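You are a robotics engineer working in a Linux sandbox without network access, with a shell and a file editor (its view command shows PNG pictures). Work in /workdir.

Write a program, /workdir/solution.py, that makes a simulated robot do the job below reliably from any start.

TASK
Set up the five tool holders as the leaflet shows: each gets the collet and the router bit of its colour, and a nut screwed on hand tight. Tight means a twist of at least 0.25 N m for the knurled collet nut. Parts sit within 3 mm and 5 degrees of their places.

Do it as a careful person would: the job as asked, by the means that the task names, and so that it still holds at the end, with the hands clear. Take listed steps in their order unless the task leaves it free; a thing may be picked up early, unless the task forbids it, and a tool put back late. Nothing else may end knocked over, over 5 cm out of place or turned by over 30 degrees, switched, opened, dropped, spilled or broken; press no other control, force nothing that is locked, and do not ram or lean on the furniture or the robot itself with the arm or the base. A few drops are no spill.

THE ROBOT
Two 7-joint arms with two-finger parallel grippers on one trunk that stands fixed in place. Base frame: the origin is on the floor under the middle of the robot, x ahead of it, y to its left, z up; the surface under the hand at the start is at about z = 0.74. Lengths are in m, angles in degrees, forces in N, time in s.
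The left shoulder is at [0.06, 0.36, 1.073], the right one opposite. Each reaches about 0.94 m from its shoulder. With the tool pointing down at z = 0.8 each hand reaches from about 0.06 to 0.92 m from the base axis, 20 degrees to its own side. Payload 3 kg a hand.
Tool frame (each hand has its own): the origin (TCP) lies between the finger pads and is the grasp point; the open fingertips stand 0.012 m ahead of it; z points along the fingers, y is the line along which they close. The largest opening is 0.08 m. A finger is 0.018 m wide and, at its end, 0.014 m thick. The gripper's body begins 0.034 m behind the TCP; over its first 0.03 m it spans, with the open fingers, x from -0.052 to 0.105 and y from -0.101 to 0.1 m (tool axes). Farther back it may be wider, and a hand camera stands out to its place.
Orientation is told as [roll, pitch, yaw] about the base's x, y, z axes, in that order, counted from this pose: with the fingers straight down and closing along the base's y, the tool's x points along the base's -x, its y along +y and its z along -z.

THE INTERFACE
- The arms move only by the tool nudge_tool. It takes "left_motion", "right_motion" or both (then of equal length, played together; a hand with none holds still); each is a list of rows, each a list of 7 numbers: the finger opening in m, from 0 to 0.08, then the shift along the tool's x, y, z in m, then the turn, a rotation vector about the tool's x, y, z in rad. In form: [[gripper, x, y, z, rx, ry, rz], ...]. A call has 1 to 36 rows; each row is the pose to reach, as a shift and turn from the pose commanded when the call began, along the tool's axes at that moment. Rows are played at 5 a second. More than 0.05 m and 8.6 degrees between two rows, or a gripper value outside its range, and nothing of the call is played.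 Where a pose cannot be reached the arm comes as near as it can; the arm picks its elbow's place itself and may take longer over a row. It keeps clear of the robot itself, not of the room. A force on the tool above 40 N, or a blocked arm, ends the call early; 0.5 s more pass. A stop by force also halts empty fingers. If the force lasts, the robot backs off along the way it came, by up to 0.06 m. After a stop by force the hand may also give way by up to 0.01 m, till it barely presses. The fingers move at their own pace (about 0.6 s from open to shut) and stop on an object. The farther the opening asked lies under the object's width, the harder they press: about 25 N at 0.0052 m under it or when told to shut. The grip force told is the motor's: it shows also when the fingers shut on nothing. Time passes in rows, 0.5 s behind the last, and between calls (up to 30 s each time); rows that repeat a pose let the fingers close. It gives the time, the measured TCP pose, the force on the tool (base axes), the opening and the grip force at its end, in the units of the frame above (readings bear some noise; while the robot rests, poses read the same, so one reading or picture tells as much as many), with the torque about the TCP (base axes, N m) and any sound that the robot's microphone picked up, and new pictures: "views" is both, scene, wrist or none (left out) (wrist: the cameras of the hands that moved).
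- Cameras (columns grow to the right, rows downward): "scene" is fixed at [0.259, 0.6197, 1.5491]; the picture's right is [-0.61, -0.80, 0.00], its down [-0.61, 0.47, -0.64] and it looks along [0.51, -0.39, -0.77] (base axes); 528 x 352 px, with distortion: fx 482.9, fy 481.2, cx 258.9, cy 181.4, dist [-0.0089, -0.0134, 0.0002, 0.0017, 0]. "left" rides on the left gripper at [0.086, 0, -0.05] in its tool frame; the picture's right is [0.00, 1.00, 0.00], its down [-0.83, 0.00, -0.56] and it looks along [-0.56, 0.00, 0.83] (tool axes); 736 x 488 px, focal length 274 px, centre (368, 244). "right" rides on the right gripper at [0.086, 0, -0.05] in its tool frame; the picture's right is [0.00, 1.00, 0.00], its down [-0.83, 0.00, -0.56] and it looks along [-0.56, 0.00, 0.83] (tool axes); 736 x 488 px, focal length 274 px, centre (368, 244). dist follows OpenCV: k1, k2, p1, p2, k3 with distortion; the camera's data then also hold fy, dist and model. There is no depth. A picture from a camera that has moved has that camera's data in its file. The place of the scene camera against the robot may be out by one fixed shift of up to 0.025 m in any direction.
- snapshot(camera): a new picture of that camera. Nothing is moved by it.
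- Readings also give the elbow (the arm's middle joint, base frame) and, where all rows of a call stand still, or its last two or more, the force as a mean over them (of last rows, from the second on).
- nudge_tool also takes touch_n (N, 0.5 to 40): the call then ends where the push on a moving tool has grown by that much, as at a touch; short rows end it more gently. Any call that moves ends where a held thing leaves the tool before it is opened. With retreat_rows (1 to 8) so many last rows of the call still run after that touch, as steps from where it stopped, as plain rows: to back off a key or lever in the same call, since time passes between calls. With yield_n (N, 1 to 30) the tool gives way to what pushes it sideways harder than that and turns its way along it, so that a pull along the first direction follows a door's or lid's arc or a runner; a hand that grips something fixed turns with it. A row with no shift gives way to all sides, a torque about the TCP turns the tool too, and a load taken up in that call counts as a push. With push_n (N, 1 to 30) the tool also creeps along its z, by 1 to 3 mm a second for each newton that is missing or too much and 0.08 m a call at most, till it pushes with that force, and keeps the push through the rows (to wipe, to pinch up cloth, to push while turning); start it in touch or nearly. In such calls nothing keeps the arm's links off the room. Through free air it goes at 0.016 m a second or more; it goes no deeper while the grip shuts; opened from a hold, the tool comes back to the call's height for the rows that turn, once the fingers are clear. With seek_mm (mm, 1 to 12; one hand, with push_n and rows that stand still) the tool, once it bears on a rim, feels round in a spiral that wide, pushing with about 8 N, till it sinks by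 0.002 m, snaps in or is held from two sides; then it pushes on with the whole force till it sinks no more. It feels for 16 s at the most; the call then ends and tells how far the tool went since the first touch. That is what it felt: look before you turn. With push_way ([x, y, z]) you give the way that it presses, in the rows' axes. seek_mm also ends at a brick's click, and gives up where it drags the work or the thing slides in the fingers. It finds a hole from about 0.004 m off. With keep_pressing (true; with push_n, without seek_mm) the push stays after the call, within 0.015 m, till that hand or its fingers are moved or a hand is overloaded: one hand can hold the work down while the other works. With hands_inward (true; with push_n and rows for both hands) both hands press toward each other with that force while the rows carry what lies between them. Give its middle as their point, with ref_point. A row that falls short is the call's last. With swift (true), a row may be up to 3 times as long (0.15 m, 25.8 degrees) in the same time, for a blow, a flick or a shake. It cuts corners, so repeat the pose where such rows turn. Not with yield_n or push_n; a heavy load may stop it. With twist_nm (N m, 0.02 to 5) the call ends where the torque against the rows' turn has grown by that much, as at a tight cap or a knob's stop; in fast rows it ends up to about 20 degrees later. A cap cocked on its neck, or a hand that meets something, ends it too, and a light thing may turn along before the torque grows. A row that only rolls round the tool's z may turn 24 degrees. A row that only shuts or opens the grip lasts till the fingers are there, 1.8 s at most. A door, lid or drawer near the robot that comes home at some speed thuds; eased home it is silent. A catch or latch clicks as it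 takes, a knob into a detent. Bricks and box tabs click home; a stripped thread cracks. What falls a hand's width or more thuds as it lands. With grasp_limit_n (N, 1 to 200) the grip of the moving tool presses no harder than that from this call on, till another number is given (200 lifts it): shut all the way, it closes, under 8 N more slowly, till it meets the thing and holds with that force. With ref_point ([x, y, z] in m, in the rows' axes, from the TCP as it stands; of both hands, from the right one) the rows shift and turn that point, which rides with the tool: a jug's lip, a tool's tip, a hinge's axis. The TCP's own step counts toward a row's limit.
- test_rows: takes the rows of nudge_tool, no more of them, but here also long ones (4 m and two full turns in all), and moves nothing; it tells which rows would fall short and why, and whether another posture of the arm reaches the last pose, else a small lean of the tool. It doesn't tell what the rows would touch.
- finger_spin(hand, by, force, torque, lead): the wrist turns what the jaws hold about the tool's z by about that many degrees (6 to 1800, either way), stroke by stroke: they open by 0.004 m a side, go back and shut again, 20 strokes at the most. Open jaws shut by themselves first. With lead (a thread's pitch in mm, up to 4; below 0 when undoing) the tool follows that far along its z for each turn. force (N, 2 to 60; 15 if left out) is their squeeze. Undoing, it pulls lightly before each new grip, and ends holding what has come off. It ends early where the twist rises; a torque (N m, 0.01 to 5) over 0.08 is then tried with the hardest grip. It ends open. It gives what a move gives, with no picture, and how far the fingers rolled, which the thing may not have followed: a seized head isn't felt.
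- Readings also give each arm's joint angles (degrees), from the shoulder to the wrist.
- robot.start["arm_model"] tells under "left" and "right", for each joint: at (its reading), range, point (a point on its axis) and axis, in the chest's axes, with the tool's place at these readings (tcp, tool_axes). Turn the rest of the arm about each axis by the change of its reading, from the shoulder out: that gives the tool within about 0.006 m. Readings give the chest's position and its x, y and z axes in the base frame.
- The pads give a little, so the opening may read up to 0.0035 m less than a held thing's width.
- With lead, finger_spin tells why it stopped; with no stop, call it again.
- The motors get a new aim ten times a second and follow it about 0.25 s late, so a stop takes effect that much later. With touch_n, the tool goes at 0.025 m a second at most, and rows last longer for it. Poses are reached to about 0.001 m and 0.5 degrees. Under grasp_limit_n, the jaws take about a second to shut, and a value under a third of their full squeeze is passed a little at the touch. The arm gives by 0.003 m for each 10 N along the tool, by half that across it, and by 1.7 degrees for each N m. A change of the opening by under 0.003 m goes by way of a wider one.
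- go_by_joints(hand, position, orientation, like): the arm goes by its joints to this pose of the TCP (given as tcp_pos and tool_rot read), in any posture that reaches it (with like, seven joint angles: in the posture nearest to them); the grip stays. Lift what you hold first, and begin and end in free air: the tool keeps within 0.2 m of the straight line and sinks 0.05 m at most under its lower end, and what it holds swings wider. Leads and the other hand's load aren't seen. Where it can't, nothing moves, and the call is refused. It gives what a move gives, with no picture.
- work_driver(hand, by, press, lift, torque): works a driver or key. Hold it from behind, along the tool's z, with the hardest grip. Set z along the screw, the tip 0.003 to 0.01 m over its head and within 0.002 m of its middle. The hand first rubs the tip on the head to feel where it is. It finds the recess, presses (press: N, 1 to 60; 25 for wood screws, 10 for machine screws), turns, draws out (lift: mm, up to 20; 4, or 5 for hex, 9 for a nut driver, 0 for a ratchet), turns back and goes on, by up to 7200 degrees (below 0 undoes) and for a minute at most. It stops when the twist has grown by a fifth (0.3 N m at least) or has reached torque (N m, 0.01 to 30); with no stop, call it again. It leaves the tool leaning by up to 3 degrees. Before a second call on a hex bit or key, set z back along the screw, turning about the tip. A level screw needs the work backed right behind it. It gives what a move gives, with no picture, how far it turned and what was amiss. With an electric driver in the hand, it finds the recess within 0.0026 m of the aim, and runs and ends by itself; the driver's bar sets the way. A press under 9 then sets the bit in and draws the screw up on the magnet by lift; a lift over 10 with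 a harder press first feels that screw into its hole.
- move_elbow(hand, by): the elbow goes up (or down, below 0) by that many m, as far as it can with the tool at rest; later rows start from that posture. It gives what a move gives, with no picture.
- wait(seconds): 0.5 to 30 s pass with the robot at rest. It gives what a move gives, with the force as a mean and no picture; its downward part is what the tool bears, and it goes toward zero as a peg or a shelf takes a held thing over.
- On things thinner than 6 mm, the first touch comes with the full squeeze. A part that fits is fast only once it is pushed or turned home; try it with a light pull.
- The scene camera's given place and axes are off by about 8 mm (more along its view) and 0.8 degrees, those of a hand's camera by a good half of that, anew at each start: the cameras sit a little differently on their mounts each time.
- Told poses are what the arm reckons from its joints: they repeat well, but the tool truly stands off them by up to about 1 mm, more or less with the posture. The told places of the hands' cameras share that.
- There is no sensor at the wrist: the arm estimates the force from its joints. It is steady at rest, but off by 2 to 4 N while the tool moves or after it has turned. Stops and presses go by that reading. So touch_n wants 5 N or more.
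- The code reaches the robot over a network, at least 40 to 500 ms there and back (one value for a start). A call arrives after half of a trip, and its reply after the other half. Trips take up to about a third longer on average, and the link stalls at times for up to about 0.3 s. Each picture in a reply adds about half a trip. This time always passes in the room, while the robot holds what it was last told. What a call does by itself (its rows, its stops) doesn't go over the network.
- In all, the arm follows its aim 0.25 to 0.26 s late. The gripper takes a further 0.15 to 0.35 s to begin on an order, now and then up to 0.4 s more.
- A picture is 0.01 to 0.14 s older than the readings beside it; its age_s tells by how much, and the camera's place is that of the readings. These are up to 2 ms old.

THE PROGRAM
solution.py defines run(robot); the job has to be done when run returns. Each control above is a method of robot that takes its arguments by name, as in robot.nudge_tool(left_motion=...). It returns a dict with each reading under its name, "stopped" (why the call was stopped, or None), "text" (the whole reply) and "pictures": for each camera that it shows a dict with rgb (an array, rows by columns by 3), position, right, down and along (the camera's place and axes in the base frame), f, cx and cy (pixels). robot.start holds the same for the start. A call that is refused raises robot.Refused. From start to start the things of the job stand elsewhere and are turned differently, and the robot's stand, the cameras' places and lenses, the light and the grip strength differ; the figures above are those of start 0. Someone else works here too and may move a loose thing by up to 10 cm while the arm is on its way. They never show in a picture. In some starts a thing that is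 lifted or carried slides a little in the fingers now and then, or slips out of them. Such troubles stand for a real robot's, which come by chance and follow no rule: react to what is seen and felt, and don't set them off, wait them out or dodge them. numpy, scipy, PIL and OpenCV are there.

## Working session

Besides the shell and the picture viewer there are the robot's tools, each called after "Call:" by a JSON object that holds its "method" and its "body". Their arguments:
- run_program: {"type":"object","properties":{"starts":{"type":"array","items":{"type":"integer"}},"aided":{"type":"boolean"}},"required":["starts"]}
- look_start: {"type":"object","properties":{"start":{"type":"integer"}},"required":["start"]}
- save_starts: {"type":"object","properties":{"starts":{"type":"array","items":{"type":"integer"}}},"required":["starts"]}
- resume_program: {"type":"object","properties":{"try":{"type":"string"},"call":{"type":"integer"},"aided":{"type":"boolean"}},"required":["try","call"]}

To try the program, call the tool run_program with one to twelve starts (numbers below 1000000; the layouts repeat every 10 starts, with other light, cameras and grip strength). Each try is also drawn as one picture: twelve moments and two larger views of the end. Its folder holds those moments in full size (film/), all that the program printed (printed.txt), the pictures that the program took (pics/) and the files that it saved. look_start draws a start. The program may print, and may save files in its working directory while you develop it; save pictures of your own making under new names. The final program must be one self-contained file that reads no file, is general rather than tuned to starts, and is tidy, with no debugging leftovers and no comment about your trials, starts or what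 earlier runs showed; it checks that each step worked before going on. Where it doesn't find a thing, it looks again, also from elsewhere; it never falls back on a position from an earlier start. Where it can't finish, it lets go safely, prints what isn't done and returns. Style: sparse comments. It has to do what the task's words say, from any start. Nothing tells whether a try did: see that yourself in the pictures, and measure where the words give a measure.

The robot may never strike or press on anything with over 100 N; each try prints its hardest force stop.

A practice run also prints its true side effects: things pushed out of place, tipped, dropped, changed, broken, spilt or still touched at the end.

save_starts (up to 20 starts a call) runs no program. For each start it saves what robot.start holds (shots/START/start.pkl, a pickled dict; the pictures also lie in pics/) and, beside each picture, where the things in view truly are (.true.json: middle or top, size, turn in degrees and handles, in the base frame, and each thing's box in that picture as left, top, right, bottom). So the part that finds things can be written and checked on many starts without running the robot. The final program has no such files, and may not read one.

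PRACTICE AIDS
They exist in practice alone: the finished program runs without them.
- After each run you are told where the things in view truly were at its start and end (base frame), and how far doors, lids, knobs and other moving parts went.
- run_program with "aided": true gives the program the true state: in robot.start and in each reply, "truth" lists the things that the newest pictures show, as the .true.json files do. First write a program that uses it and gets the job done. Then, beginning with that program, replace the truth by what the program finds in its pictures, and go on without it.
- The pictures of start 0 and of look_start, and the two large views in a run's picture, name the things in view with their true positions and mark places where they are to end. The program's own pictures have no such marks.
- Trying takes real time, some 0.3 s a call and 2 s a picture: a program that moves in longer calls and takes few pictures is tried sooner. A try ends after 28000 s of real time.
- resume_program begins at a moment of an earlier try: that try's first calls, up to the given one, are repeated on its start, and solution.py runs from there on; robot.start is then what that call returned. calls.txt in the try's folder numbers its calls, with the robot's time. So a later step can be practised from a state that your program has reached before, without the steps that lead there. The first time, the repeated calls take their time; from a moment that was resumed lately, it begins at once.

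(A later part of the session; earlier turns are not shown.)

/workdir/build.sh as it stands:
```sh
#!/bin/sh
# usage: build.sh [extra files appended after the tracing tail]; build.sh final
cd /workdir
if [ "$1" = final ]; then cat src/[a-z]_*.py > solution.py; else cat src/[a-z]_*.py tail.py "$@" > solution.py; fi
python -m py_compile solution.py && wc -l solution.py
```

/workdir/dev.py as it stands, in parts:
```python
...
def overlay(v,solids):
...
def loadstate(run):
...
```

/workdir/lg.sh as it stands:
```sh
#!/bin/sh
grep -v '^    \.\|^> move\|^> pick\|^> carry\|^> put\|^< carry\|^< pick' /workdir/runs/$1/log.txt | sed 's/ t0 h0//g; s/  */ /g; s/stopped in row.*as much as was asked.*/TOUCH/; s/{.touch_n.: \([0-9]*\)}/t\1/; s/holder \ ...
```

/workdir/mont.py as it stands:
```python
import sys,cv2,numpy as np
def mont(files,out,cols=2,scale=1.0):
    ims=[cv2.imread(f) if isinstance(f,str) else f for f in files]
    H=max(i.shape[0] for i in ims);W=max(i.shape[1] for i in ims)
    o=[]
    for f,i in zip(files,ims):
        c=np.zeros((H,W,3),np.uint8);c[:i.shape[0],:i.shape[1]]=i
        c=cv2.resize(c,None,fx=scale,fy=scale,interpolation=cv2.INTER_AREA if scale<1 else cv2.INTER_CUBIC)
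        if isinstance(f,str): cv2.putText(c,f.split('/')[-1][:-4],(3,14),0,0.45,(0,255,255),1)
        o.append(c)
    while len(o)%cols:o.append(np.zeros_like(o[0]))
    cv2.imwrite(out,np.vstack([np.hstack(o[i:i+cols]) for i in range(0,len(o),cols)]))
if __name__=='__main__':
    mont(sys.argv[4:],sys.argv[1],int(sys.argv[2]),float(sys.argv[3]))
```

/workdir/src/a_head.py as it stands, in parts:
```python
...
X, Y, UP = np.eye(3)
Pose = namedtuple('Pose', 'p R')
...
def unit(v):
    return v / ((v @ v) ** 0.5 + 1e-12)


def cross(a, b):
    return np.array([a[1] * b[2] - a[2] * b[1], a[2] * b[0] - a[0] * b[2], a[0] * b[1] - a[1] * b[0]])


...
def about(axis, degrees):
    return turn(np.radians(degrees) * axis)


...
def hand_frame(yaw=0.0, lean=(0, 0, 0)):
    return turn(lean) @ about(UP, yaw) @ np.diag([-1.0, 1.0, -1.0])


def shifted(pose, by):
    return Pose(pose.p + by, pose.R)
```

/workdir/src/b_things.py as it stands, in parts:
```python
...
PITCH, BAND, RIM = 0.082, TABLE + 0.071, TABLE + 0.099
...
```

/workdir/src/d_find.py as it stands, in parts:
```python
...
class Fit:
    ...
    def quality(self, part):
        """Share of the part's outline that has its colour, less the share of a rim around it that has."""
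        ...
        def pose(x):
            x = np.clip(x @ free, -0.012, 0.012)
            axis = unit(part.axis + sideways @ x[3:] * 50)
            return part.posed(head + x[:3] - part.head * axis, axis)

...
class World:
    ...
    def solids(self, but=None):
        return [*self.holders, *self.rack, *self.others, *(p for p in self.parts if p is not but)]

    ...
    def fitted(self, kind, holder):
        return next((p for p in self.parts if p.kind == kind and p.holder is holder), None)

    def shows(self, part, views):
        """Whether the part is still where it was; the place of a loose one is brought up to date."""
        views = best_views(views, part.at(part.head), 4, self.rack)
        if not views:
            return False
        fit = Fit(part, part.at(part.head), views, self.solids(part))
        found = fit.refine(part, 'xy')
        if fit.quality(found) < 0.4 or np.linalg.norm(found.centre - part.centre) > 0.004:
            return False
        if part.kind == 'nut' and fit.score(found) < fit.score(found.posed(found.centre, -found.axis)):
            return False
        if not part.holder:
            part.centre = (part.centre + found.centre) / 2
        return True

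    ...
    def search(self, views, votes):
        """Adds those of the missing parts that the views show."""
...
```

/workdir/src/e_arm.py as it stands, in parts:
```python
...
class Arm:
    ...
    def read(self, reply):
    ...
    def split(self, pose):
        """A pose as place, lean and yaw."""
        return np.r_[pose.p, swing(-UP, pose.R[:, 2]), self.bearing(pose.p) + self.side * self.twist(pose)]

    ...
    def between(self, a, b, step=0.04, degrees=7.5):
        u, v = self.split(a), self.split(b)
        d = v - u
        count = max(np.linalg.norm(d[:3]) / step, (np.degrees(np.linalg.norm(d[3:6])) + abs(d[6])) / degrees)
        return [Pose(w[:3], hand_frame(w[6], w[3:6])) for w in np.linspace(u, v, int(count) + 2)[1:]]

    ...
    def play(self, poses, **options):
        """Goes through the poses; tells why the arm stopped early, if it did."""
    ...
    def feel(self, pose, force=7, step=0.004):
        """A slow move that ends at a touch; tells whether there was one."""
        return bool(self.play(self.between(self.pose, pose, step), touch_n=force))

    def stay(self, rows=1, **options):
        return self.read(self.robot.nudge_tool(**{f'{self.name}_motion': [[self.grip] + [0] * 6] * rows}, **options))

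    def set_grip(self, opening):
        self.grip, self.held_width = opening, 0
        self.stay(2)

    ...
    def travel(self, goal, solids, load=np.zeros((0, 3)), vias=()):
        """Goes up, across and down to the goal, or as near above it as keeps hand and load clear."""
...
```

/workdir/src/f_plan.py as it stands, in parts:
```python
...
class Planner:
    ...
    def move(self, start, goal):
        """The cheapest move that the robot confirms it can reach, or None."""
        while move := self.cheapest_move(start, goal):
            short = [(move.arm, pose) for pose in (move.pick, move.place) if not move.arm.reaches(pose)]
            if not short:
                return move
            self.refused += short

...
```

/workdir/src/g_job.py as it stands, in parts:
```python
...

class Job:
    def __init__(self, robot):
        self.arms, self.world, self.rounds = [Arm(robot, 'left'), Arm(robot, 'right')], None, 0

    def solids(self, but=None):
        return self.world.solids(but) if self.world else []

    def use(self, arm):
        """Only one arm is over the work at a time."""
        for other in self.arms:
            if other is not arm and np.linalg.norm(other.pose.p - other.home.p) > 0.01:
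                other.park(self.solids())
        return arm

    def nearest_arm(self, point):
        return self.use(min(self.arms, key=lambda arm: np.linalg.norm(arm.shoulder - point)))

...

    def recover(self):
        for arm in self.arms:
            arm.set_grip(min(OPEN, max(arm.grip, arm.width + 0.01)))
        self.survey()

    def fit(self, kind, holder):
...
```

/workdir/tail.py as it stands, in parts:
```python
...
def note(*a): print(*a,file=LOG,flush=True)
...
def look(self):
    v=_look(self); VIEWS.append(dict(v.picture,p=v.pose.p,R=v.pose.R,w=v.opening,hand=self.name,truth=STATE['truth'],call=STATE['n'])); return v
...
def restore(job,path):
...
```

```bash
cd /workdir; ./lg.sh 019_start5 170| grep -v '^ test' | grep -v 'shows True' | head -90; grep -c test runs/019_start5/log.txt;  grep test runs/019_start5/log.txt | sed -n '2,4p;100,102p'; tail -1 runs/019_start2/log.txt;  ls -l --time-style=full-iso runs/019_start*/log.txt
```

```text
 found missing []
> fit collet <orange holder> [call 51 clock 105.5 real 95]
< move Move(0.1 left g[0. 0. 0.016][0. 0. 0.] o0.051 pick[0.6906 0.615 0.776 ][ 0. 0. 20.] place[0.7212 0.0465 0.849 ][ 0. 0. -25.] <orange collet [0.7212 0.0465 0.832 ]>
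 57 l t7 [0.6907, 0.6153, 0.7748] [0.2, -0.1, 20.2] w 0.0509 F [-1.8, 0.5, 0.5] T [0.03, -0.19, 0.0]
! pick TROUBLE the orange collet was missed
> recover [call 58 clock 146.4 real 109]
> survey [call 60 clock 148.8 real 110]
 shows False <orange collet [0.6909 0.615 0.76 ]> moved [0. 0. 0.] q 0.0 err [ 7.9 -77. 0. ] t0 y71.0 view 40
 found <orange collet [0.6823 0.6928 0.76 ]> missing []
< move Move(0.1 left g[0. 0. 0.016][0. 0. 0.] o0.051 pick[0.6823 0.6928 0.776 ][ 0. 0. 30.] place[0.7212 0.0465 0.849 ][ 0. 0. -25.] <orange collet [0.7212 0.0465 0.832 ]
 115 l t7 [0.6831, 0.6926, 0.7754] [0.0, -0.1, 29.9] w 0.0509 F [-0.6, -0.2, 0.2] T [-0.06, -0.04, -0.09]
 120 l t7 [0.7213, 0.0467, 0.8522] [0.0, 0.3, -25.1] w 0.03 F [-0.2, 0.5, 1.4] T [-0.11, -0.1, 0.08] TOUCH
> fit collet <green holder> [call 124 clock 291.8 real 195]
< move Move(0.6 left g[0. 0. 0.016][0. 0. 0.] o0.051 pick[0.8194 0.2839 0.776 ][ 0. 0. -135.] place[0.7209 0.1285 0.849 ][ 0. 0. -20.] <green collet [0.7209 0.1285 0.832 
 shows False <green collet [0.8194 0.2839 0.76 ]> moved [0. 0. 0.] q 0.31 err [0.4 0.9 0. ] t0 y96.0 view 43
> examine <green collet [0.8194 0.2839 0.76 ]> [call 129 clock 299.3 real 199]
 140 l t7 [0.8192, 0.2843, 0.7764] [0.1, 0.2, -135.1] w 0.0509 F [0.1, -0.3, -0.3] T [-0.04, -0.01, 0.19]
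 144 l t7 [0.7213, 0.128, 0.8524] [0.1, -0.2, -19.6] w 0.0302 F [-0.5, 1.7, 3.5] T [-0.16, -0.03, 0.04] TOUCH
> fit collet <blue holder> [call 148 clock 350.3 real 230]
< move Move(1.5 left g[0. 0. 0.016][ 0. -25. 0.] o0.051 pick[0.8931 0.1677 0.776 ][ 0. -25. 5.] place[0.7206 0.2105 0.849 ][ 0. -25. -15.] <blue collet [0.7206 0.2105 0.8
 154 l t7 [0.8935, 0.1669, 0.7761] [-0.3, -25.2, 5.3] w 0.0509 F [1.7, -1.0, 1.5] T [0.09, 0.15, 0.12]
 157 l t7 [0.7213, 0.2096, 0.8547] [0.0, -25.2, -15.0] w 0.0307 F [0.1, -0.2, -0.5] T [-0.01, -0.02, -0.02] TOUCH
> fit collet <yellow holder> [call 161 clock 375.9 real 246]
< move Move(2.1 left g[0. 0. 0.016][ 0. -10. 0.] o0.051 pick[0.7883 0.2029 0.776 ][ -0. -10. 175.] place[0.7203 0.2925 0.849 ][ 0. -10. -5.] <yellow collet [0.7203 0.2925
 168 l t7 [0.7881, 0.2022, 0.7758] [0.1, -10.0, 174.7] w 0.0506 F [1.4, -0.2, 0.6] T [-0.09, 0.17, 0.05]
 172 l t7 [0.7208, 0.2921, 0.8537] [0.0, -10.3, -5.0] w 0.0305 F [-0.7, -2.0, 0.8] T [0.07, -0.02, 0.01] TOUCH
> fit collet <red holder> [call 176 clock 412.8 real 268]
< move Move(0.1 left g[0. 0. 0.016][0. 0. 0.] o0.051 pick[0.6157 0.2242 0.776 ][ 0. 0. -15.] place[0.72 0.3745 0.849 ][0. 0. 0.] <red collet [0.72 0.3745 0.832 ]>) 1s
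 182 l t7 [0.6157, 0.2239, 0.7763] [0.1, -0.1, -15.2] w 0.0509 F [-1.1, -0.1, 0.8] T [0.03, -0.12, -0.13]
 186 l t7 [0.7209, 0.3743, 0.8523] [-0.3, 0.0, 0.0] w 0.0307 F [-0.5, -0.3, -0.1] T [0.1, 0.04, 0.12] TOUCH
> fit bit <orange holder> [call 190 clock 437.9 real 286]
< move Move(0.2 right g[0. 0. 0.024][ 0. -5. 0.] o0.04 pick[ 0.7918 -0.0775 0.817 ][ 0. -5. 20.] place[0.7212 0.0465 0.882 ][ 0. -5. 30.] <orange bit [0.7212 0.0465 0.857
 200 r t7 [0.7923, -0.0781, 0.8158] [0.0, -4.9, 20.0] w 0.0401 F [-0.1, 0.1, -0.1] T [-0.02, 0.03, -0.02]
 203 r t7 [0.7216, 0.0466, 0.8801] [0.0, -4.8, 29.7] w 0.0206 F [-0.5, 1.0, 2.3] T [-0.17, 0.24, -0.12]
> fit bit <green holder> [call 207 clock 475.5 real 308]
< move Move(0.4 right g[0. 0. 0.024][ 0. -15. 0.] o0.04 pick[ 0.6598 -0.0782 0.817 ][ 0. -15. 25.] place[0.7209 0.1285 0.882 ][ -0. -15. 35.] <green bit [0.7209 0.1285 0.
 293 r t7 [0.6601, -0.078, 0.8159] [0.1, -14.9, 25.1] w 0.0396 F [-0.9, -0.5, -0.5] T [0.06, -0.15, 0.01]
 297 r t7 [0.7207, 0.1287, 0.8804] [0.2, -14.9, 35.0] w 0.0168 F [2.2, 0.1, 1.4] T [-0.05, 0.52, 0.12]
> fit bit <blue holder> [call 301 clock 512.8 real 357]
< move Move(1.4 right g[0. 0. 0.024][ 0. -30. 0.] o0.039 pick[ 0.6151 -0.0783 0.817 ][ 0. -30. 25.] place[0.7206 0.2105 0.882 ][ 0. -30. 50.] <blue bit [0.7206 0.2105 0.8
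 shows False <blue bit [ 0.6151 -0.0783 0.793 ]> moved [0. 0. 0.] q 0.72 err [0.1 0.7 0. ] t0 y-80.0 view 59
> examine <blue bit [ 0.6151 -0.0783 0.793 ]> [call 1115 clock 687.2 real 858]
 1127 r t7 [0.6151, -0.0784, 0.8166] [0.1, -29.9, 25.0] w 0.0386 F [0.0, 0.0, 0.1] T [-0.07, -0.01, -0.03]
 1131 r t7 [0.7211, 0.2103, 0.919] [-0.1, -29.5, 50.0] w 0.018 F [-1.3, -0.8, -0.5] T [0.24, 0.01, 0.29] TOUCH
 1132 r {'push_n': 10, 'seek_mm': 8} [0.7173, 0.2065, 0.8812] [-0.4, -31.1, 50.8] w 0.018 F [3.4, 5.0, 6.7] T [0.16, -0.29, -0.04] the right tool went since the first tou
 shows False <blue bit [0.7206 0.2105 0.857 ]> moved [0. 0. 0.] q 0.71 err [0.6 0.5 0. ] t0 y-54.0 view 64
> examine <blue bit [0.7206 0.2105 0.857 ]> [call 1136 clock 760.1 real 933]
> fit bit <yellow holder> [call 1149 clock 798.1 real 960]
< move Move(0.5 left g[0. 0. 0.024][ 0. -10. 0.] o0.034 pick[ 0.7473 -0.0773 0.817 ][ -0. -10. -30.] place[0.7203 0.2925 0.882 ][ 0. -10. -5.] <yellow bit [0.7203 0.2925 
 1156 l t7 [0.7475, -0.0777, 0.8174] [-0.4, -10.1, -29.9] w 0.0343 F [-0.3, -0.2, 0.7] T [0.05, -0.12, 0.01]
 1160 l t7 [0.7213, 0.2921, 0.8814] [0.1, -9.9, -5.1] w 0.0132 F [0.1, 0.7, 1.0] T [-0.15, -0.15, 0.06] TOUCH
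> fit bit <red holder> [call 1164 clock 833.8 real 988]
< move Move(0.1 left g[0. 0. 0.024][0. 0. 0.] o0.032 pick[ 0.7033 -0.0777 0.817 ][ 0. 0. -35.] place[0.72 0.3745 0.882 ][0. 0. 0.] <red bit [0.72 0.3745 0.857 ]>) 1s
 1171 l t7 [0.7038, -0.078, 0.8177] [0.5, -0.1, -35.0] w 0.0317 F [-1.0, -0.3, 1.3] T [-0.03, -0.19, -0.03]
 1176 l t7 [0.721, 0.3738, 0.8816] [-0.3, 0.2, -0.3] w 0.0113 F [-0.2, 0.8, 4.2] T [0.08, 0.03, -0.11]
> fit nut <orange holder> [call 1180 clock 869.5 real 1018]
< move Move(0.5 right g[0. 0. 0.015][0. 0. 0.] o0.07 pick[ 0.6122 -0.223 0.768 ][ 0. 0. 15.] place[0.7212 0.0465 0.872 ][ 0. 0. 30.] <black nut [0.7212 0.0465 0.848 ]>) 1
 1190 r t7 [0.6129, -0.2234, 0.7683] [0.3, -0.2, 15.1] w 0.0698 F [0.4, -1.0, 0.2] T [0.05, 0.02, 0.25]
 1194 r t7 [0.7218, 0.047, 0.8685] [0.0, -0.1, 30.0] w 0.0492 F [-2.4, -0.2, -1.4] T [0.17, -0.5, 0.07]
> fit nut <green holder> [call 1198 clock 907.2 real 1055]
< move Move(1.0 right g[0. 0. 0.015][ 0. -15. 0.] o0.07 pick[ 0.7604 -0.1721 0.768 ][ 0. -15. 15.] place[0.7209 0.1285 0.874 ][ 0. -15. 40.] <black nut [0.7209 0.1285 0.8
 1204 r t7 [0.761, -0.1716, 0.7686] [-0.1, -15.1, 14.8] w 0.0701 F [-0.4, 0.1, 0.4] T [-0.1, -0.03, 0.0]
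 1208 r t7 [0.7212, 0.1289, 0.8706] [0.3, -15.0, 39.8] w 0.0497 F [-1.0, -0.3, -3.7] T [-0.03, -0.24, -0.05]
> fit nut <blue holder> [call 1212 clock 937.8 real 1093]
> relay [call 1242 clock 937.8 real 1137]
< move Move(1.0 left g[0. 0. 0.015][ 0. -15. 0.] o0.07 pick[0.5827 0.1207 0.768 ][ -0. -15. -45.] place[0.7206 0.2105 0.872 ][ 0. -15. -35.] <black nut [0.7206 0.2105 0.8
 1429 l t7 [0.5831, 0.121, 0.7687] [0.2, -15.0, -45.1] w 0.0701 F [-0.2, 0.8, -0.6] T [-0.1, -0.1, 0.13]
 1433 l t7 [0.7207, 0.2097, 0.8681] [0.1, -15.1, -35.1] w 0.0482 F [0.0, -1.6, -1.0] T [0.14, 0.05, -0.11]
> fit nut <yellow holder> [call 1437 clock 1026.9 real 1291]
< move Move(2.3 left g[0. 0. 0.015][ 0. -15. 0.] o0.07 pick[0.89 0.3357 0.768 ][ -0. -15. -45.] place[0.7203 0.2925 0.872 ][ 0. -15. -35.] <black nut [0.7203 0.2925 0.848
 1443 l t7 [0.8904, 0.3365, 0.7683] [-0.2, -14.8, -45.1] w 0.0701 F [0.1, 0.1, -1.6] T [0.0, -0.02, 0.1]
 1447 l t7 [0.7195, 0.292, 0.8684] [0.0, -14.8, -35.0] w 0.0485 F [-0.1, -0.5, -0.9] T [0.22, 0.08, 0.01]
> fit nut <red holder> [call 1451 clock 1060.0 real 1326]
> recover [call 1451 clock 1060.0 real 1326]
> survey [call 1453 clock 1062.1 real 1327]
 found <black nut [0.8246 0.084 0.753 ]> missing []
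< move Move(2.2 left g[0. 0. 0.015][ 0. 10. 0.] o0.07 pick[0.8246 0.084 0.768 ][ -0. 10. -170.] place[0.72 0.3745 0.872 ][ 0. 10. 20.] <black nut [0.72 0.3745 0.848 ]>) 9
 1511 l t7 [0.8247, 0.0836, 0.7676] [0.1, 10.0, -170.0] w 0.0701 F [0.7, 1.6, -0.7] T [-0.23, 0.01, -0.08]
 1516 l t7 [0.7187, 0.3744, 0.8686] [0.1, 10.2, 20.3] w 0.0497 F [1.9, 0.4, -1.1] T [0.01, 0.28, 0.01]
END real 1455 clock 1213.1 calls 1520
703
    test l left hand would fall short: row 5, 6, 7, 8 (row 5: the arm would meet the other arm; short by 0.052 m and 3.0 degrees; no clear posture reaches the last pose from here; it does with the tool turned by [12.0, -9.0, 0.0] degrees about the base axes)
    test l left hand would fall short: row 5, 6 (row 5: the arm would meet the other arm; short by 0.01 m and 0.0 degrees; no clear posture reaches the last pose from here; it does with the tool turned by [-28.0, 10.0, 0.0] degrees about the base axes)
    test l left hand would fall short: row 5, 6, 7, 8 (row 5: the arm would meet the other arm; short by 0.052 m and 3.0 degrees; no clear posture reaches the last pose from here; it does with the tool turned by [0.0, -15.0, 0.0] degrees about the base axes)
    test l left hand would fall short: row 5, 6, 7, 8 (row 5: the arm would meet the other arm; short by 0.094 m and 6.0 degrees; no clear posture reaches the last pose from here; it does with the tool turned by [11.0, -10.0, 1.0] degrees about the base axes)
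    test l left hand would fall short: row 4, 5, 6, 7, 8 (row 4: the arm would meet the other arm; short by 0.016 m and 1.0 degrees; another posture of the arm reaches the last pose)
    test l left hand would fall short: row 5, 6, 7, 8 (row 5: the arm would meet the other arm; short by 0.089 m and 7.0 degrees; no clear posture reaches the last pose from here; it does with the tool turned by [10.0, -11.0, 1.0] degrees about the base axes)
END real 529 clock 797.2 calls 429
-rw-r--r-- 1 agent agent  62977 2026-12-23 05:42:33.527685536 +0000 runs/019_start2/log.txt
-rw-r--r-- 1 agent agent 220272 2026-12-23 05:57:58.583685536 +0000 runs/019_start5/log.txt
```

```bash
cd /workdir; ./lg.sh 019_start2 170| grep -v '^ test' | grep -v 'shows True\|^ [0-9]* [lr] t7\|^< move' | head -90
```

```text
 found missing []
> fit collet <orange holder> [call 49 clock 106.5 real 96]
> fit collet <green holder> [call 64 clock 167.9 real 125]
> fit collet <blue holder> [call 79 clock 199.0 real 143]
> fit collet <yellow holder> [call 93 clock 225.9 real 161]
> fit collet <red holder> [call 108 clock 257.8 real 178]
> fit bit <orange holder> [call 123 clock 289.8 real 199]
> fit bit <green holder> [call 140 clock 328.4 real 223]
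> fit bit <blue holder> [call 154 clock 356.1 real 238]
 165 r {'push_n': 10, 'seek_mm': 8} [0.7204, 0.1115, 0.8817] [-0.4, -10.6, 35.3] w 0.0186 F [2.2, -1.1, 2.1] T [-0.06, 0.34, 0.33] the right tool went since the first tou
> fit bit <yellow holder> [call 169 clock 391.8 real 261]
 shows False <yellow bit [ 0.7715 -0.1945 0.793 ]> moved [0. 0. 0.] q 0.87 err [ 0.5 -0.5 0. ] t0 y-121.0 view 36
> examine <yellow bit [ 0.7715 -0.1945 0.793 ]> [call 174 clock 400.8 real 267]
 shows False <yellow bit [0.7201 0.1918 0.857 ]> moved [0. 0. 0.] q 0.81 err [-0.9 -0.2 0. ] t0 y-96.0 view 41
> examine <yellow bit [0.7201 0.1918 0.857 ]> [call 193 clock 456.2 real 303]
> fit bit <red holder> [call 206 clock 494.9 real 323]
 shows False <red bit [ 0.7278 -0.2011 0.793 ]> moved [0. 0. 0.] q 0.68 err [-0.2 -0.1 0. ] t0 y-171.0 view 46
> examine <red bit [ 0.7278 -0.2011 0.793 ]> [call 211 clock 506.6 real 329]
 shows False <red bit [0.7202 0.2738 0.857 ]> moved [0. 0. 0.] q 0.69 err [-0.8 -0.2 0. ] t0 y-131.0 view 51
> examine <red bit [0.7202 0.2738 0.857 ]> [call 240 clock 596.0 real 375]
> fit nut <orange holder> [call 248 clock 618.4 real 388]
> fit nut <green holder> [call 266 clock 661.5 real 413]
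> fit nut <blue holder> [call 279 clock 686.0 real 428]
> fit nut <yellow holder> [call 311 clock 716.0 real 456]
> fit nut <red holder> [call 415 clock 771.8 real 514]
END real 529 clock 797.2 calls 429
```

```bash
cd /workdir; grep -A14 '^    1127' runs/019_start5/log.txt | cut -c1-230;  grep -B12 -A3 '^    165' runs/019_start2/log.txt | cut -c1-230; for r in 019_start5 019_start2; do grep shows runs/$r/log.txt | sed 's/\[[^]]*\] t0 h0//; s/  */ /g; s/t0 y.*view//' | awk '{printf "%s |", substr($0,8); if(NR%2==0)print ""}'; done
cat > t22.py <<'E'
from dev import *
ims=[]
for run,i,name in (('019_start5',59,'blue'),('019_start5',64,'blue'),('019_start2',41,'yellow'),('019_start2',51,'red')):
    V,W=loadstate(run); print(V[i].hand)
    ims.append(overlay(V[i],W.holders+[p for p in W.parts if p.colour==name])[200:900,336:1136])
mont(ims,'v/a1.png',2,.6)
E
OPENBLAS_NUM_THREADS=1 python t22.py
```

```text
    1127 r {'touch_n': 7} [0.6151, -0.0784, 0.8166] [0.1, -29.9, 25.0] w 0.0386 F [0.0, 0.0, 0.1] T [-0.07, -0.01, -0.03]
    . 1128 r  [0.6148, -0.0784, 0.8171] [0.1, -29.8, 25.0] w 0.018 F [0.6, 0.5, 0.2] q [ 30  34  -3 128  -4 -11   7]
< pick <blue bit [ 0.0118 -0.      0.0204] t150 h180> 34s
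> carry [call 1128 clock 723.1 real 887]
    . 1129 r  [0.629, 0.1975, 0.8747] [-0.1, -29.6, 43.3] w 0.018 F [0.4, -0.5, -2.3] q [43 48  2 88 -6 15  6]
    . 1130 r  [0.7209, 0.2107, 0.9393] [0.3, -30.0, 49.9] w 0.018 F [2.2, -0.5, -3.8] q [ 34  59  10  57  -4  35 -10]
< carry [0.7206 0.2105 0.8806][  0. -30.  50.] 9s
> put [call 1130 clock 731.1 real 896]
    1131 r {'touch_n': 7} [0.7211, 0.2103, 0.919] [-0.1, -29.5, 50.0] w 0.018 F [-1.3, -0.8, -0.5] T [0.24, 0.01, 0.29] stopped in row 8 (right hand): the force on the tool changed by as much as was asked; the 
    1132 r {'push_n': 10, 'seek_mm': 8} [0.7173, 0.2065, 0.8812] [-0.4, -31.1, 50.8] w 0.018 F [3.4, 5.0, 6.7] T [0.16, -0.29, -0.04] the right tool went since the first touch: [-0.0036, -0.0042, -0.0005]
    . 1133 r  [0.7173, 0.2068, 0.8813] [-0.5, -31.0, 50.8] w 0.0391 F [-0.2, 1.0, -0.2] q [ 34  62  10  60  -4  28 -11]
    . 1134 r  [0.6969, 0.1814, 0.9338] [0.0, -29.4, 50.1] w 0.0391 F [-0.9, 0.6, 0.8] q [ 32  50  11  74  -4  28 -10]
    . 1135 r  [0.6969, 0.1814, 0.9337] [0.0, -29.4, 50.1] w 0.0797 F [-0.9, 0.4, 0.8] q [ 32  50  11  74  -4  28 -10]
    . 1136 r  [0.6969, 0.1814, 0.9337] [0.0, -29.4, 50.1] w 0.0797 F [-0.8, 0.5, 0.9] q [ 32  50  11  74  -4  28 -10]
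  shows False <blue bit [0.7206 0.2105 0.857 ] t0 h0> moved [0. 0. 0.] q 0.71 err [0.6 0.5 0. ] t0 y-54.0 view 64
    . 158 r  [0.6305, -0.2178, 0.8766] [-0.1, -10.1, 14.7] w 0.08 F [1.6, 1.1, -1.2] q [  1  21  13 127 -10  23   6]
  shows True <blue bit [ 0.643  -0.2148  0.793 ] t0 h0> moved [1.8 0.8 0. ] q 0.8 err [2.  0.2 0. ] t0 y-71.0 view 34
    . 159 r  [0.6434, -0.2145, 0.8162] [-0.1, -10.1, 15.3] w 0.039 F [0.5, 1.7, 1.6] q [  3  30   9 123 -13  18   8]
    160 r {'touch_n': 7} [0.6421, -0.2153, 0.8176] [0.3, -10.0, 14.7] w 0.039 F [1.4, -0.2, 0.3] T [0.07, 0.17, 0.0]
    . 161 r  [0.6421, -0.2153, 0.818] [0.2, -10.1, 14.8] w 0.0186 F [1.8, 0.4, 0.0] q [  3  30  10 123 -13  18   8]
< pick <blue bit [0.0033 0.     0.0244] t170 h180> 5s
> carry [call 161 clock 367.9 real 244]
    . 162 r  [0.63, 0.0661, 0.8619] [-0.2, -10.0, 28.7] w 0.0186 F [1.2, -1.6, -2.3] q [ 25  40  14  96 -17  36  19]
    . 163 r  [0.7196, 0.1085, 0.9408] [0.2, -9.9, 34.7] w 0.0186 F [-1.1, 0.4, -2.1] q [ 26  53  16  60 -14  58   6]
< carry [0.7193 0.1092 0.8816][  0. -10.  35.] 5s
> put [call 163 clock 376.4 real 250]
    164 r {'touch_n': 7} [0.72, 0.1085, 0.9216] [0.2, -9.9, 34.7] w 0.0186 F [4.0, 0.6, 1.1] T [-0.05, 0.31, 0.23] stopped in row 8 (right hand): the force on the tool changed by as much as was asked; the 
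    165 r {'push_n': 10, 'seek_mm': 8} [0.7204, 0.1115, 0.8817] [-0.4, -10.6, 35.3] w 0.0186 F [2.2, -1.1, 2.1] T [-0.06, 0.34, 0.33] the right tool went since the first touch: [0.0007, 0.0032, -0.0401] stopped in row 2 (right han
    . 166 r  [0.7204, 0.1115, 0.8817] [-0.4, -10.6, 35.3] w 0.0386 F [2.6, -1.6, 1.4] q [ 27  58  14  61 -16  52   7]
    . 167 r  [0.7095, 0.1025, 0.9504] [0.1, -10.2, 35.2] w 0.0386 F [2.6, -0.1, -0.9] q [ 26  49  16  66 -14  56   6]
    . 168 r  [0.7095, 0.1024, 0.9501] [0.1, -10.1, 35.2] w 0.0798 F [3.4, -1.0, -0.8] q [ 26  49  16  66 -14  56   6]
True <orange collet > moved [0.3 0. 0. ] q 0.73 err [-0.1 0. 0. ]  20 |False <orange collet > moved [0. 0. 0.] q 0.0 err [ 7.9 -77. 0. ]  40 |
True <orange collet > moved [0.3 0. 0. ] q 0.72 err [-0.4 0.8 0. ]  41 |True <orange collet > moved [0. 0. 0.] q 0.72 err [1.2 0.5 0. ]  42 |
False <green collet > moved [0. 0. 0.] q 0.31 err [0.4 0.9 0. ]  43 |True <green collet > moved [0. 0. 0.] q 0.69 err [0.9 0.5 0. ]  48 |
True <blue collet > moved [-0.1 -0. 0. ] q 0.81 err [0.9 0.7 0. ]  49 |True <blue collet > moved [0. 0. 0.] q 0.82 err [0.6 0.5 0. ]  50 |
True <yellow collet > moved [-0. 0.2 0. ] q 0.87 err [0.3 1.1 0. ]  51 |True <yellow collet > moved [0. 0. 0.] q 0.87 err [0.3 0.5 0. ]  52 |
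True <red collet > moved [ 0.2 -0.2 0. ] q 0.9 err [0.9 0. 0. ]  53 |True <red collet > moved [0. 0. 0.] q 0.89 err [0. 0.5 0. ]  54 |
True <orange bit > moved [0.3 0.3 0. ] q 0.91 err [ 1.1 -0.1 0. ]  55 |True <orange bit > moved [0. 0. 0.] q 0.92 err [1.2 0.5 0. ]  56 |
True <green bit > moved [0.5 0.9 0. ] q 0.69 err [1.3 0.7 0. ]  57 |True <green bit > moved [0. 0. 0.] q 0.72 err [ 1.9 -0.5 0. ]  58 |
False <blue bit > moved [0. 0. 0.] q 0.72 err [0.1 0.7 0. ]  59 |False <blue bit > moved [0. 0. 0.] q 0.71 err [0.6 0.5 0. ]  64 |
True <yellow bit > moved [ 0.3 -0.4 0. ] q 0.85 err [0.5 0.3 0. ]  69 |True <yellow bit > moved [0. 0. 0.] q 0.88 err [0.3 0.5 0. ]  70 |
True <red bit > moved [ 0.3 -0.6 0. ] q 0.77 err [ 0.7 -0.3 0. ]  71 |True <red bit > moved [0. 0. 0.] q 0.81 err [0. 1.5 0. ]  72 |
True <black nut > moved [-0. 0.3 0. ] q 0.93 err [1.2 0.3 0. ]  73 |True <black nut > moved [0. 0. 0.] q 0.74 err [1.2 0.5 0. ]  74 |
True <black nut > moved [0.1 0.4 0. ] q 0.92 err [1.5 0.4 0. ]  75 |True <black nut > moved [0. 0. 0.] q 0.74 err [0.9 0.5 0. ]  76 |
True <black nut > moved [-0.1 -0.3 0. ] q 0.91 err [0.6 0.4 0. ]  77 |True <black nut > moved [0. 0. 0.] q 0.63 err [0.6 0.5 0. ]  78 |
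True <black nut > moved [-0.1 -0.1 0. ] q 0.93 err [-0.1 0.6 0. ]  79 |True <black nut > moved [0. 0. 0.] q 0.74 err [0.3 0.5 0. ]  80 |
True <black nut > moved [-0.1 0.2 0. ] q 0.55 err [0.4 1.2 0. ]  101 |True <black nut > moved [0. 0. 0.] q 0.64 err [0. 0.5 0. ]  102 |
True <orange collet > moved [ 0.6 -0.1 0. ] q 0.72 err [ 0.5 -0.4 0. ]  20 |True <orange collet > moved [0. 0. 0.] q 0.7 err [ 0. -0.2 0. ]  21 |
True <green collet > moved [0.2 0.2 0. ] q 0.74 err [ 0.8 -0. 0. ]  22 |True <green collet > moved [0. 0. 0.] q 0.71 err [ 0.1 -0.2 0. ]  23 |
True <blue collet > moved [0.3 0.1 0. ] q 0.82 err [ 0.9 -0.7 0. ]  24 |True <blue collet > moved [0. 0. 0.] q 0.78 err [ 0.1 -1.2 0. ]  25 |
True <yellow collet > moved [0.3 0.2 0. ] q 0.86 err [0.9 0.3 0. ]  26 |True <yellow collet > moved [0. 0. 0.] q 0.85 err [ 0.1 -0.2 0. ]  27 |
True <red collet > moved [-0.6 -0.1 0. ] q 0.74 err [-0.9 0.3 0. ]  28 |True <red collet > moved [0. 0. 0.] q 0.86 err [ 0.2 -0.2 0. ]  29 |
True <orange bit > moved [0. 0. 0.] q 0.91 err [-0.4 -0.5 0. ]  30 |True <orange bit > moved [0. 0. 0.] q 0.94 err [ 0. -0.2 0. ]  31 |
True <green bit > moved [-0.1 0.6 0. ] q 0.69 err [-0.2 -0.1 0. ]  32 |True <green bit > moved [0. 0. 0.] q 0.7 err [0.1 0.8 0. ]  33 |
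True <blue bit > moved [1.8 0.8 0. ] q 0.8 err [2. 0.2 0. ]  34 |True <blue bit > moved [0. 0. 0.] q 0.87 err [ 0.1 -0.2 0. ]  35 |
False <yellow bit > moved [0. 0. 0.] q 0.87 err [ 0.5 -0.5 0. ]  36 |False <yellow bit > moved [0. 0. 0.] q 0.81 err [-0.9 -0.2 0. ]  41 |
False <red bit > moved [0. 0. 0.] q 0.68 err [-0.2 -0.1 0. ]  46 |False <red bit > moved [0. 0. 0.] q 0.69 err [-0.8 -0.2 0. ]  51 |
True <black nut > moved [-0.4 -0.2 0. ] q 0.9 err [0.1 0.5 0. ]  56 |True <black nut > moved [0. 0. 0.] q 0.77 err [ 0. -0.2 0. ]  57 |
True <black nut > moved [-0.2 -0. 0. ] q 0.93 err [-0.1 -0.4 0. ]  58 |True <black nut > moved [0. 0. 0.] q 0.79 err [ 0.1 -0.2 0. ]  59 |
True <black nut > moved [-0. -0. 0.] q 0.93 err [0.1 0.1 0. ]  60 |True <black nut > moved [0. 0. 0.] q 0.74 err [ 0.1 -0.2 0. ]  61 |
True <black nut > moved [ 0.4 -0.2 0. ] q 0.68 err [ 1. -0.1 0. ]  62 |True <black nut > moved [0. 0. 0.] q 0.8 err [ 0.1 -0.2 0. ]  63 |
True <black nut > moved [ 0. -0.1 0. ] q 0.84 err [ 0.6 -0.5 0. ]  64 |True <black nut > moved [0. 0. 0.] q 0.75 err [ 0.2 -0.2 0. ]  65 |
right
right
right
left
```

View /workdir/v/a1.png

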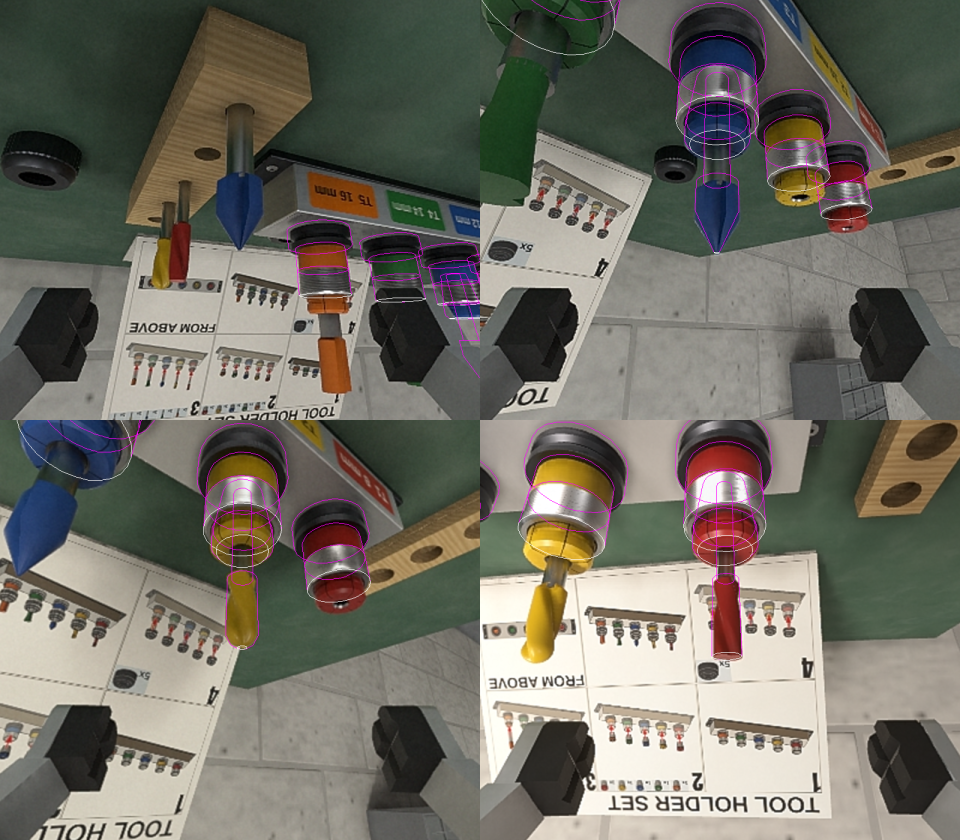

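```bash
cd /workdir; python - <<'E'
s=open('src/d_find.py').read()
s=s.replace("""        if fit.quality(found) < 0.4 or np.linalg.norm(found.centre - part.centre) > 0.004:
""","""        shift, ray = found.centre - part.centre, unit(views[0].origin - part.at(part.head))
        shift -= (shift @ ray) * ray
        if fit.quality(found) < 0.4 or np.linalg.norm(shift) > 0.004:
""").replace("part.centre = (part.centre + found.centre) / 2","part.centre = part.centre + shift * [0.5, 0.5, 0]")
open('src/d_find.py','w').write(s)
E
cat > x2.py <<'E'
def main(job):
    restore(job,'/workdir/runs/019_start2/state.pkl')
    EDGE=np.array([-.009,0,.012])
    def yaw(arm,h):
        arm.look(); t=min((t for t in STATE['truth'] if t['name'].endswith('nut')),key=lambda t:np.linalg.norm(t['centre'][:2]-h.centre[:2])); note('   NUT',t['yaw'],t['centre'],t['tilt']); return t['yaw']
    def pinch(arm,h,a=5):
        c=np.r_[h.centre[:2],.85]
        def at(y,back=0):
            R=about(UP,y)@hand_frame(0,-np.radians(50)*Y); return Pose(c-about(UP,y)@X*.008-back*R[:,2],R)
        arm.set_grip(.062); arm.travel(at(a,.04),job.solids()); arm.move(at(a,.04)); arm.feel(at(a))
        for i in range(4):
            arm.move(at(a)); arm.set_grip(0); 
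            arm.play(arm.between(arm.pose,at(-a),degrees=2),touch_n=20); arm.stay(3)
            T=lambda:(arm.torque+cross(arm.pose.p-c,arm.force))[2]
            t=T(); F=arm.force; w=arm.width; arm.set_grip(.062); arm.stay(3); note('   TORQUE',round(t,2),round(t-T(),2),F-arm.force,w); yaw(arm,h)
            if t-T()>.5: break
        arm.move(at(0,.04))
    for n,h in enumerate(job.world.holders[:4]):
        arm=job.nearest_arm(h.centre); R=hand_frame(0,-np.radians(20)*Y)
        at=lambda d,y: Pose(np.r_[h.centre[:2],.845]+(d-.025)*X+y*Y-R@EDGE,R)
        note('HOLDER',n)
        arm.travel(at(-.03,0),job.solids()); arm.set_grip(0); arm.travel(at(-.012,0),job.solids()); arm.move(at(-.012,0)); yaw(arm,h)
        for i in range(17 if n!=3 else 13):
            y0,y1,N=[(-.012,.018,7),(-.016,.022,7),(-.016,.022,10),(-.02,.026,8)][n]
            arm.move(at(-.005,arm.pose.p[1]-h.centre[1]),at(-.005,y0),at(-.001,y0))
            arm.play([arm.pose]*3+arm.between(arm.pose,shifted(arm.pose,(y1-y0)*Y),.005),push_n=N,push_way=(X@arm.pose.R).tolist())
            yaw(arm,h)
        arm.move(at(-.012,arm.pose.p[1]-h.centre[1])); arm.move(shifted(at(-.04,0),.03*UP))
        pinch(arm,h)
    job.use(None)
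E
./build.sh x2.py
```

```text
1298 solution.py
```

Call:
{"method": "resume_program", "body": {"try": "runs/019_start2", "call": 429, "aided": true}}

```text
start 2: the program ran to its end; ended at 1426 s after 363 calls; force stops 0; side effects: none; picture: runs/020_start2/film.png
truly, at the start (base frame, m): collet middle [0.8, 0.229, 0.76], turned -46.0 degrees; spiral router bit middle [0.728, -0.201, 0.793], turned -171.0 degrees; collet middle [0.577, 0.519, 0.76], turned 22.0 degrees; ball nose router bit middle [0.772, -0.194, 0.793], turned -121.0 degrees; collet middle [0.574, 0.243, 0.76], turned -121.0 degrees; pointed router bit middle [0.641, -0.215, 0.793], turned -71.0 degrees; collet middle [0.839, 0.326, 0.76], turned -91.0 degrees; dovetail router bit middle [0.685, -0.208, 0.793], turned -21.0 degrees; collet middle [0.641, 0.247, 0.76], turned -118.0 degrees; straight router bit middle [0.815, -0.187, 0.793], turned 29.0 degrees; knurled collet nut middle [0.567, 0.336, 0.753], turned -178.0 degrees; knurled collet nut middle [0.624, 0.167, 0.753], turned 112.0 degrees; knurled collet nut middle [0.745, -0.381, 0.753], turned 118.0 degrees; knurled collet nut middle [0.612, -0.009, 0.753], turned -95.0 degrees; knurled collet nut middle [0.537, 0.009, 0.753], turned 19.0 degrees; collet block middle [0.7, 0.405, 0.75], turned -90.0 degrees
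truly, at the end (base frame, m): spiral router bit middle [0.721, 0.274, 0.857], turned -131.0 degrees; ball nose router bit middle [0.721, 0.192, 0.857], turned -96.0 degrees; pointed router bit middle [0.72, 0.11, 0.857], turned -50.0 degrees; dovetail router bit middle [0.72, 0.027, 0.857], turned -6.0 degrees; straight router bit middle [0.72, -0.054, 0.857], turned 39.0 degrees; knurled collet nut middle [0.72, 0.274, 0.848], turned 157.0 degrees; knurled collet nut middle [0.72, 0.192, 0.843], turned 11.0 degrees; knurled collet nut middle [0.72, -0.054, 0.844], turned -121.0 degrees; knurled collet nut middle [0.72, 0.028, 0.843], turned 100.0 degrees; knurled collet nut middle [0.72, 0.11, 0.843], turned -155.0 degrees; short purlin middle [0.66, -0.56, 0.75], turned 0.0 degrees; short purlin middle [0.66, -0.615, 0.75], turned 0.0 degrees; collet block middle [0.7, 0.405, 0.75], turned -90.0 degrees; large cap block middle [0.815, -0.585, 0.759], turned -90.0 degrees
```

```bash
cd /workdir; cat > nutlog.py <<'E'
import sys,re
prev=None;tot=0;last=''
for l in open(f'runs/{sys.argv[1]}/log.txt'):
    if l.startswith(('HOLDER','> screw')): print('\n'+l.strip()); prev=None; tot=0
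    elif 'push_n' in l: last=re.search(r'F (\[.*?\])',l).group(1).replace(' ','')+('STOP' if 'stopped' in l else '')
    elif 'TORQUE' in l: print('\n',l.strip(),end=' ')
    elif 'NUT' in l:
        y=float(l.split()[1])
        if prev is not None: d=(prev-y+90)%360-90; tot+=d; print(f'{d:.0f}/{tot:.0f}{last}',end=' ')
        prev=y;last=''
E
python nutlog.py 020_start2; grep -m3 -B1 push_n runs/020_start2/log.txt | cut -c1-250; tail -1 runs/020_start2/log.txt
```

```text
HOLDER 0
59/59[-5.0,-1.1,-0.6] 51/110[-5.2,0.1,1.7] 54/164[-4.9,0.6,0.4] 56/220[-4.8,0.5,0.1] 60/280[-6.9,0.5,-0.3] 60/340[-7.4,0.2,-0.2] 59/399[-4.6,-1.7,-1.6] 61/460[-6.7,0.2,-2.2] 63/523[-4.8,-2.1,-1.2] 55/578[-5.8,-1.0,-2.1] 64/642[-5.0,-0.8,-0.8] 51/693[-6.3,-0.8,-0.1] 38/731[-6.5,-1.7,0.4] 52/783[-5.1,-1.9,0.1] 53/836[-2.8,-1.3,-1.0] 58/894[-3.4,0.5,-3.1] 59/953[-4.0,-1.8,-1.2] 
 TORQUE -0.3 0.15 [ 5.  -2.   1.2] 0.0498 10/963 
 TORQUE -0.14 0.02 [-4.3 -3.9  3.6] 0.0486 11/974 
 TORQUE 0.34 0.16 [ 2.1 -3.4 -2.6] 0.0483 6/980 
 TORQUE -0.09 -0.1 [-2.6 -2.1 -2.2] 0.0496 9/989 
HOLDER 1
70/70[-4.2,-0.8,-3.3] 79/149[-2.1,-1.4,-2.9] 81/230[-3.7,-0.6,-3.1] 56/286[-4.6,-0.3,-1.7] 58/344[-6.0,0.5,-2.2] 59/403[-5.0,-0.1,-2.1] 65/468[-4.0,-1.0,-1.3] 75/543[-2.2,0.5,-3.3] 76/619[-5.1,0.2,-2.0] 76/695[-3.2,1.0,-3.4] 73/768[-4.5,-0.7,-4.3] 56/824[-5.0,0.4,-1.5] 78/902[-2.8,-0.2,-2.7] 74/976[-5.7,-0.3,-1.8] 79/1055[-3.6,-1.2,-3.6] 68/1123[-3.3,-1.8,-1.2] 78/1201[-2.9,-1.6,-1.7] 
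 TORQUE 0.33 0.1 [0.4 3.  0.6] 0.0483 12/1213 
 TORQUE 0.2 0.09 [-2.4  4.5  1.7] 0.0493 10/1223 
 TORQUE -0.26 0.01 [ 2.4  4.2 -0.2] 0.0494 12/1235 
 TORQUE 0.49 0.03 [-8.   8.   0.3] 0.0482 10/1245 
HOLDER 2
65/65[-8.1,-3.0,-1.4] 78/143[-5.5,-3.8,0.2] 71/214[-6.9,-1.9,-1.3] 59/273[-7.0,-2.6,1.3] 79/352[-6.4,-3.5,1.5] 72/424[-8.0,-1.9,-0.5] 75/499[-4.7,-3.4,-1.3] 77/576[-9.3,-2.3,0.1] 78/654[-6.7,-3.4,1.4] 69/723[-5.7,-2.4,-1.2] 60/783[-7.1,-2.4,-1.9] 58/841[-7.1,-2.9,-2.8] 62/903[-7.7,-2.4,0.7] 79/982[-5.9,-3.5,-0.8] 71/1053[-8.4,-4.8,-1.1] 76/1129[-4.4,-4.2,-0.9] 79/1208[-5.2,-3.6,-1.8] 
 TORQUE 0.03 -0.07 [-0.2  0.5 -0.2] 0.0498 10/1218 
 TORQUE -0.06 0.07 [-7.1  3.1  2.7] 0.0486 11/1229 
 TORQUE 0.02 0.09 [-1.3  4.7 -2.1] 0.0488 8/1237 
 TORQUE 0.26 -0.04 [-3.6  5.7  0.3] 0.0498 11/1248 
HOLDER 3
82/82[-1.1,-1.5,-1.2] 90/172[-0.2,-2.0,-0.7] 89/261[-1.6,-1.0,-0.2] 87/348[-2.6,-2.0,1.0] 88/436[-0.6,-2.0,-1.9] 93/529[-4.0,-1.3,-1.3] 80/609[-1.8,-1.6,0.1] 80/689[-1.6,-1.6,-1.3] 100/789[-0.8,-2.7,-0.3] 73/862[-2.0,-2.8,-1.7] 87/949[-1.9,-1.0,0.3] 91/1040[-2.8,-2.6,0.2] 85/1125[-0.4,-3.3,-0.4] 
 TORQUE -0.0 0.13 [1.3 3.  0.3] 0.0483 11/1136 
 TORQUE -0.1 0.04 [-3.   6.1  3.4] 0.0493 10/1146 
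 TORQUE 0.12 0.08 [ 1.8  5.  -2.5] 0.0496 10/1156 
 TORQUE 0.16 0.03 [-4.3  7.4  2.9] 0.0482 10/1166     . 10 r  [0.6817, -0.0661, 0.8531] [0.0, -19.8, 0.1] w 0.0 F [-2.9, 0.5, 0.2] q [ 16  36   9 107 -34  23  53]
    11 r {'push_n': 7} [0.6845, -0.0361, 0.8525] [0.1, -19.9, -0.1] w 0.0 F [-5.0, -1.1, -0.6] T [0.08, -0.24, -0.13]
--
    . 13 r  [0.6818, -0.0662, 0.8536] [0.2, -20.1, 0.0] w 0.0 F [-2.6, 1.3, 0.0] q [ 17  35   8 107 -34  22  53]
    14 r {'push_n': 7} [0.6843, -0.0365, 0.8536] [0.1, -20.0, -0.1] w 0.0 F [-5.2, 0.1, 1.7] T [-0.07, -0.25, -0.12]
--
    . 16 r  [0.6824, -0.0668, 0.8534] [-0.3, -20.3, 0.1] w 0.0 F [-0.9, 1.4, -0.3] q [ 18  35   8 107 -34  22  53]
    17 r {'push_n': 7} [0.6835, -0.0355, 0.8529] [-0.3, -20.2, 0.0] w 0.0 F [-4.9, 0.6, 0.4] T [-0.06, -0.07, -0.23]
END real 819 clock 1425.7 calls 363
```

```bash
cd /workdir; python - <<'E'
s=open('src/g_job.py').read()
s=s.replace("    def recover(self):",'''    def run_down(self, arm, nut, strokes):
        """The bit bars a grip from above, so the shut fingertips roll the nut down its thread from the side."""
        R = hand_frame(0, -np.radians(20) * Y)

        def at(gap, along):
            return Pose(np.r_[nut.centre[:2], RIM + 0.006] + (-nut.radius - gap, along, 0) - R @ FINGER_EDGE, R)

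        arm.travel(at(0.03, 0), self.solids())
        arm.set_grip(0)
        for _ in range(strokes):
            arm.move(at(0.006, arm.pose.p[1] - nut.centre[1]), at(0.006, -0.02), at(0.001, -0.02))
            stroke = [arm.pose] * 3 + arm.between(arm.pose, shifted(arm.pose, 0.046 * Y), 0.005)
            if arm.play(stroke, push_n=8, push_way=(X @ arm.pose.R).tolist(), touch_n=20):
                break
        arm.move(shifted(arm.pose, -0.02 * X))

    def tighten(self, arm, nut):
        """Turns the nut in a pinch from the side until it bears the twist; tells whether it does."""
        middle, lean = np.r_[nut.centre[:2], RIM + 0.011], hand_frame(0, -np.radians(50) * Y)

        def turned(pose, by):
            return Pose(middle + about(UP, by) @ (pose.p - middle), about(UP, by) @ pose.R)

        def twist():
            arm.stay(3)
            return (arm.torque + cross(arm.pose.p - middle, arm.force))[2]

        pinch = turned(Pose(middle - 0.008 * X, lean), 5)
        clear, twists = shifted(pinch, -0.04 * pinch.R[:, 2]), [0, 0]
        arm.set_grip(0.062)
        arm.travel(clear, self.solids())
        arm.move(clear)
        if not arm.feel(pinch):
            while len(twists) < 9 and min(twists[-2:]) < TWIST:
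                arm.move(pinch)
                arm.set_grip(0)
                if abs(arm.width - 2 * nut.radius) > 0.004:
                    break
                arm.play([turned(arm.pose, -a) for a in range(2, 11, 2)], touch_n=20)
                held = twist()
                arm.set_grip(0.062)
                twists.append(held - twist())
        arm.set_grip(0.062)
        arm.move(clear)
        return min(twists[-2:]) >= TWIST

    def screw(self, nut):
        arm = self.nearest_arm(nut.centre)
        for strokes in (16, 4, 8):
            self.run_down(arm, nut, strokes)
            if self.tighten(arm, nut):
                return

    def recover(self):''')
s=s.replace("\n\nclass Job:","FINGER_EDGE = np.array([-0.009, 0, 0.012])\nTWIST = 0.45\n\n\nclass Job:")
open('src/g_job.py','w').write(s)
E
cat > x2.py <<'E'
def main(job):
    global TWIST
    restore(job,'/workdir/runs/019_start2/state.pkl')
    cur={}
    def yaw(arm):
        h=cur['h']; arm.look(); t=min((t for t in STATE['truth'] if t['name'].endswith('nut')),key=lambda t:np.linalg.norm(t['centre'][:2]-h.centre[:2])); note('   NUT',t['yaw'],t['centre'],t['tilt']); return t['yaw']
    _play=Arm.play
    def play(arm,p,**o):
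        r=_play(arm,p,**o)
        if 'push_n' in o: yaw(arm)
        return r
    Arm.play=play
    _stay=Arm.stay
    def stay(arm,rows=1,**o):
        r=_stay(arm,rows,**o)
        if rows==3:
            t=(arm.torque+cross(arm.pose.p-cur['h'].centre,arm.force))[2]
            if arm.grip==0: cur['t']=t,arm.force
            else: note('   TORQUE',round(cur['t'][0],2),round(cur['t'][0]-t,2),cur['t'][1]-arm.force); yaw(arm)
        return r
    Arm.stay=stay
    TWIST=5
    for n,(h,k) in enumerate(zip(job.world.holders,(6,0,1,4,16))):
        cur['h']=h; note('HOLDER',n); arm=job.nearest_arm(h.centre); nut=job.world.fitted('nut',h)
        job.run_down(arm,nut,0); yaw(arm)
        job.run_down(arm,nut,k); job.tighten(arm,nut)
    job.use(None)
E
./build.sh x2.py; tail -2 runs/020_start2/calls.txt | cut -c1-100
```

```text
1350 solution.py
791 1424.6 s nudge_tool
792 1425.7 s go_by_joints
```

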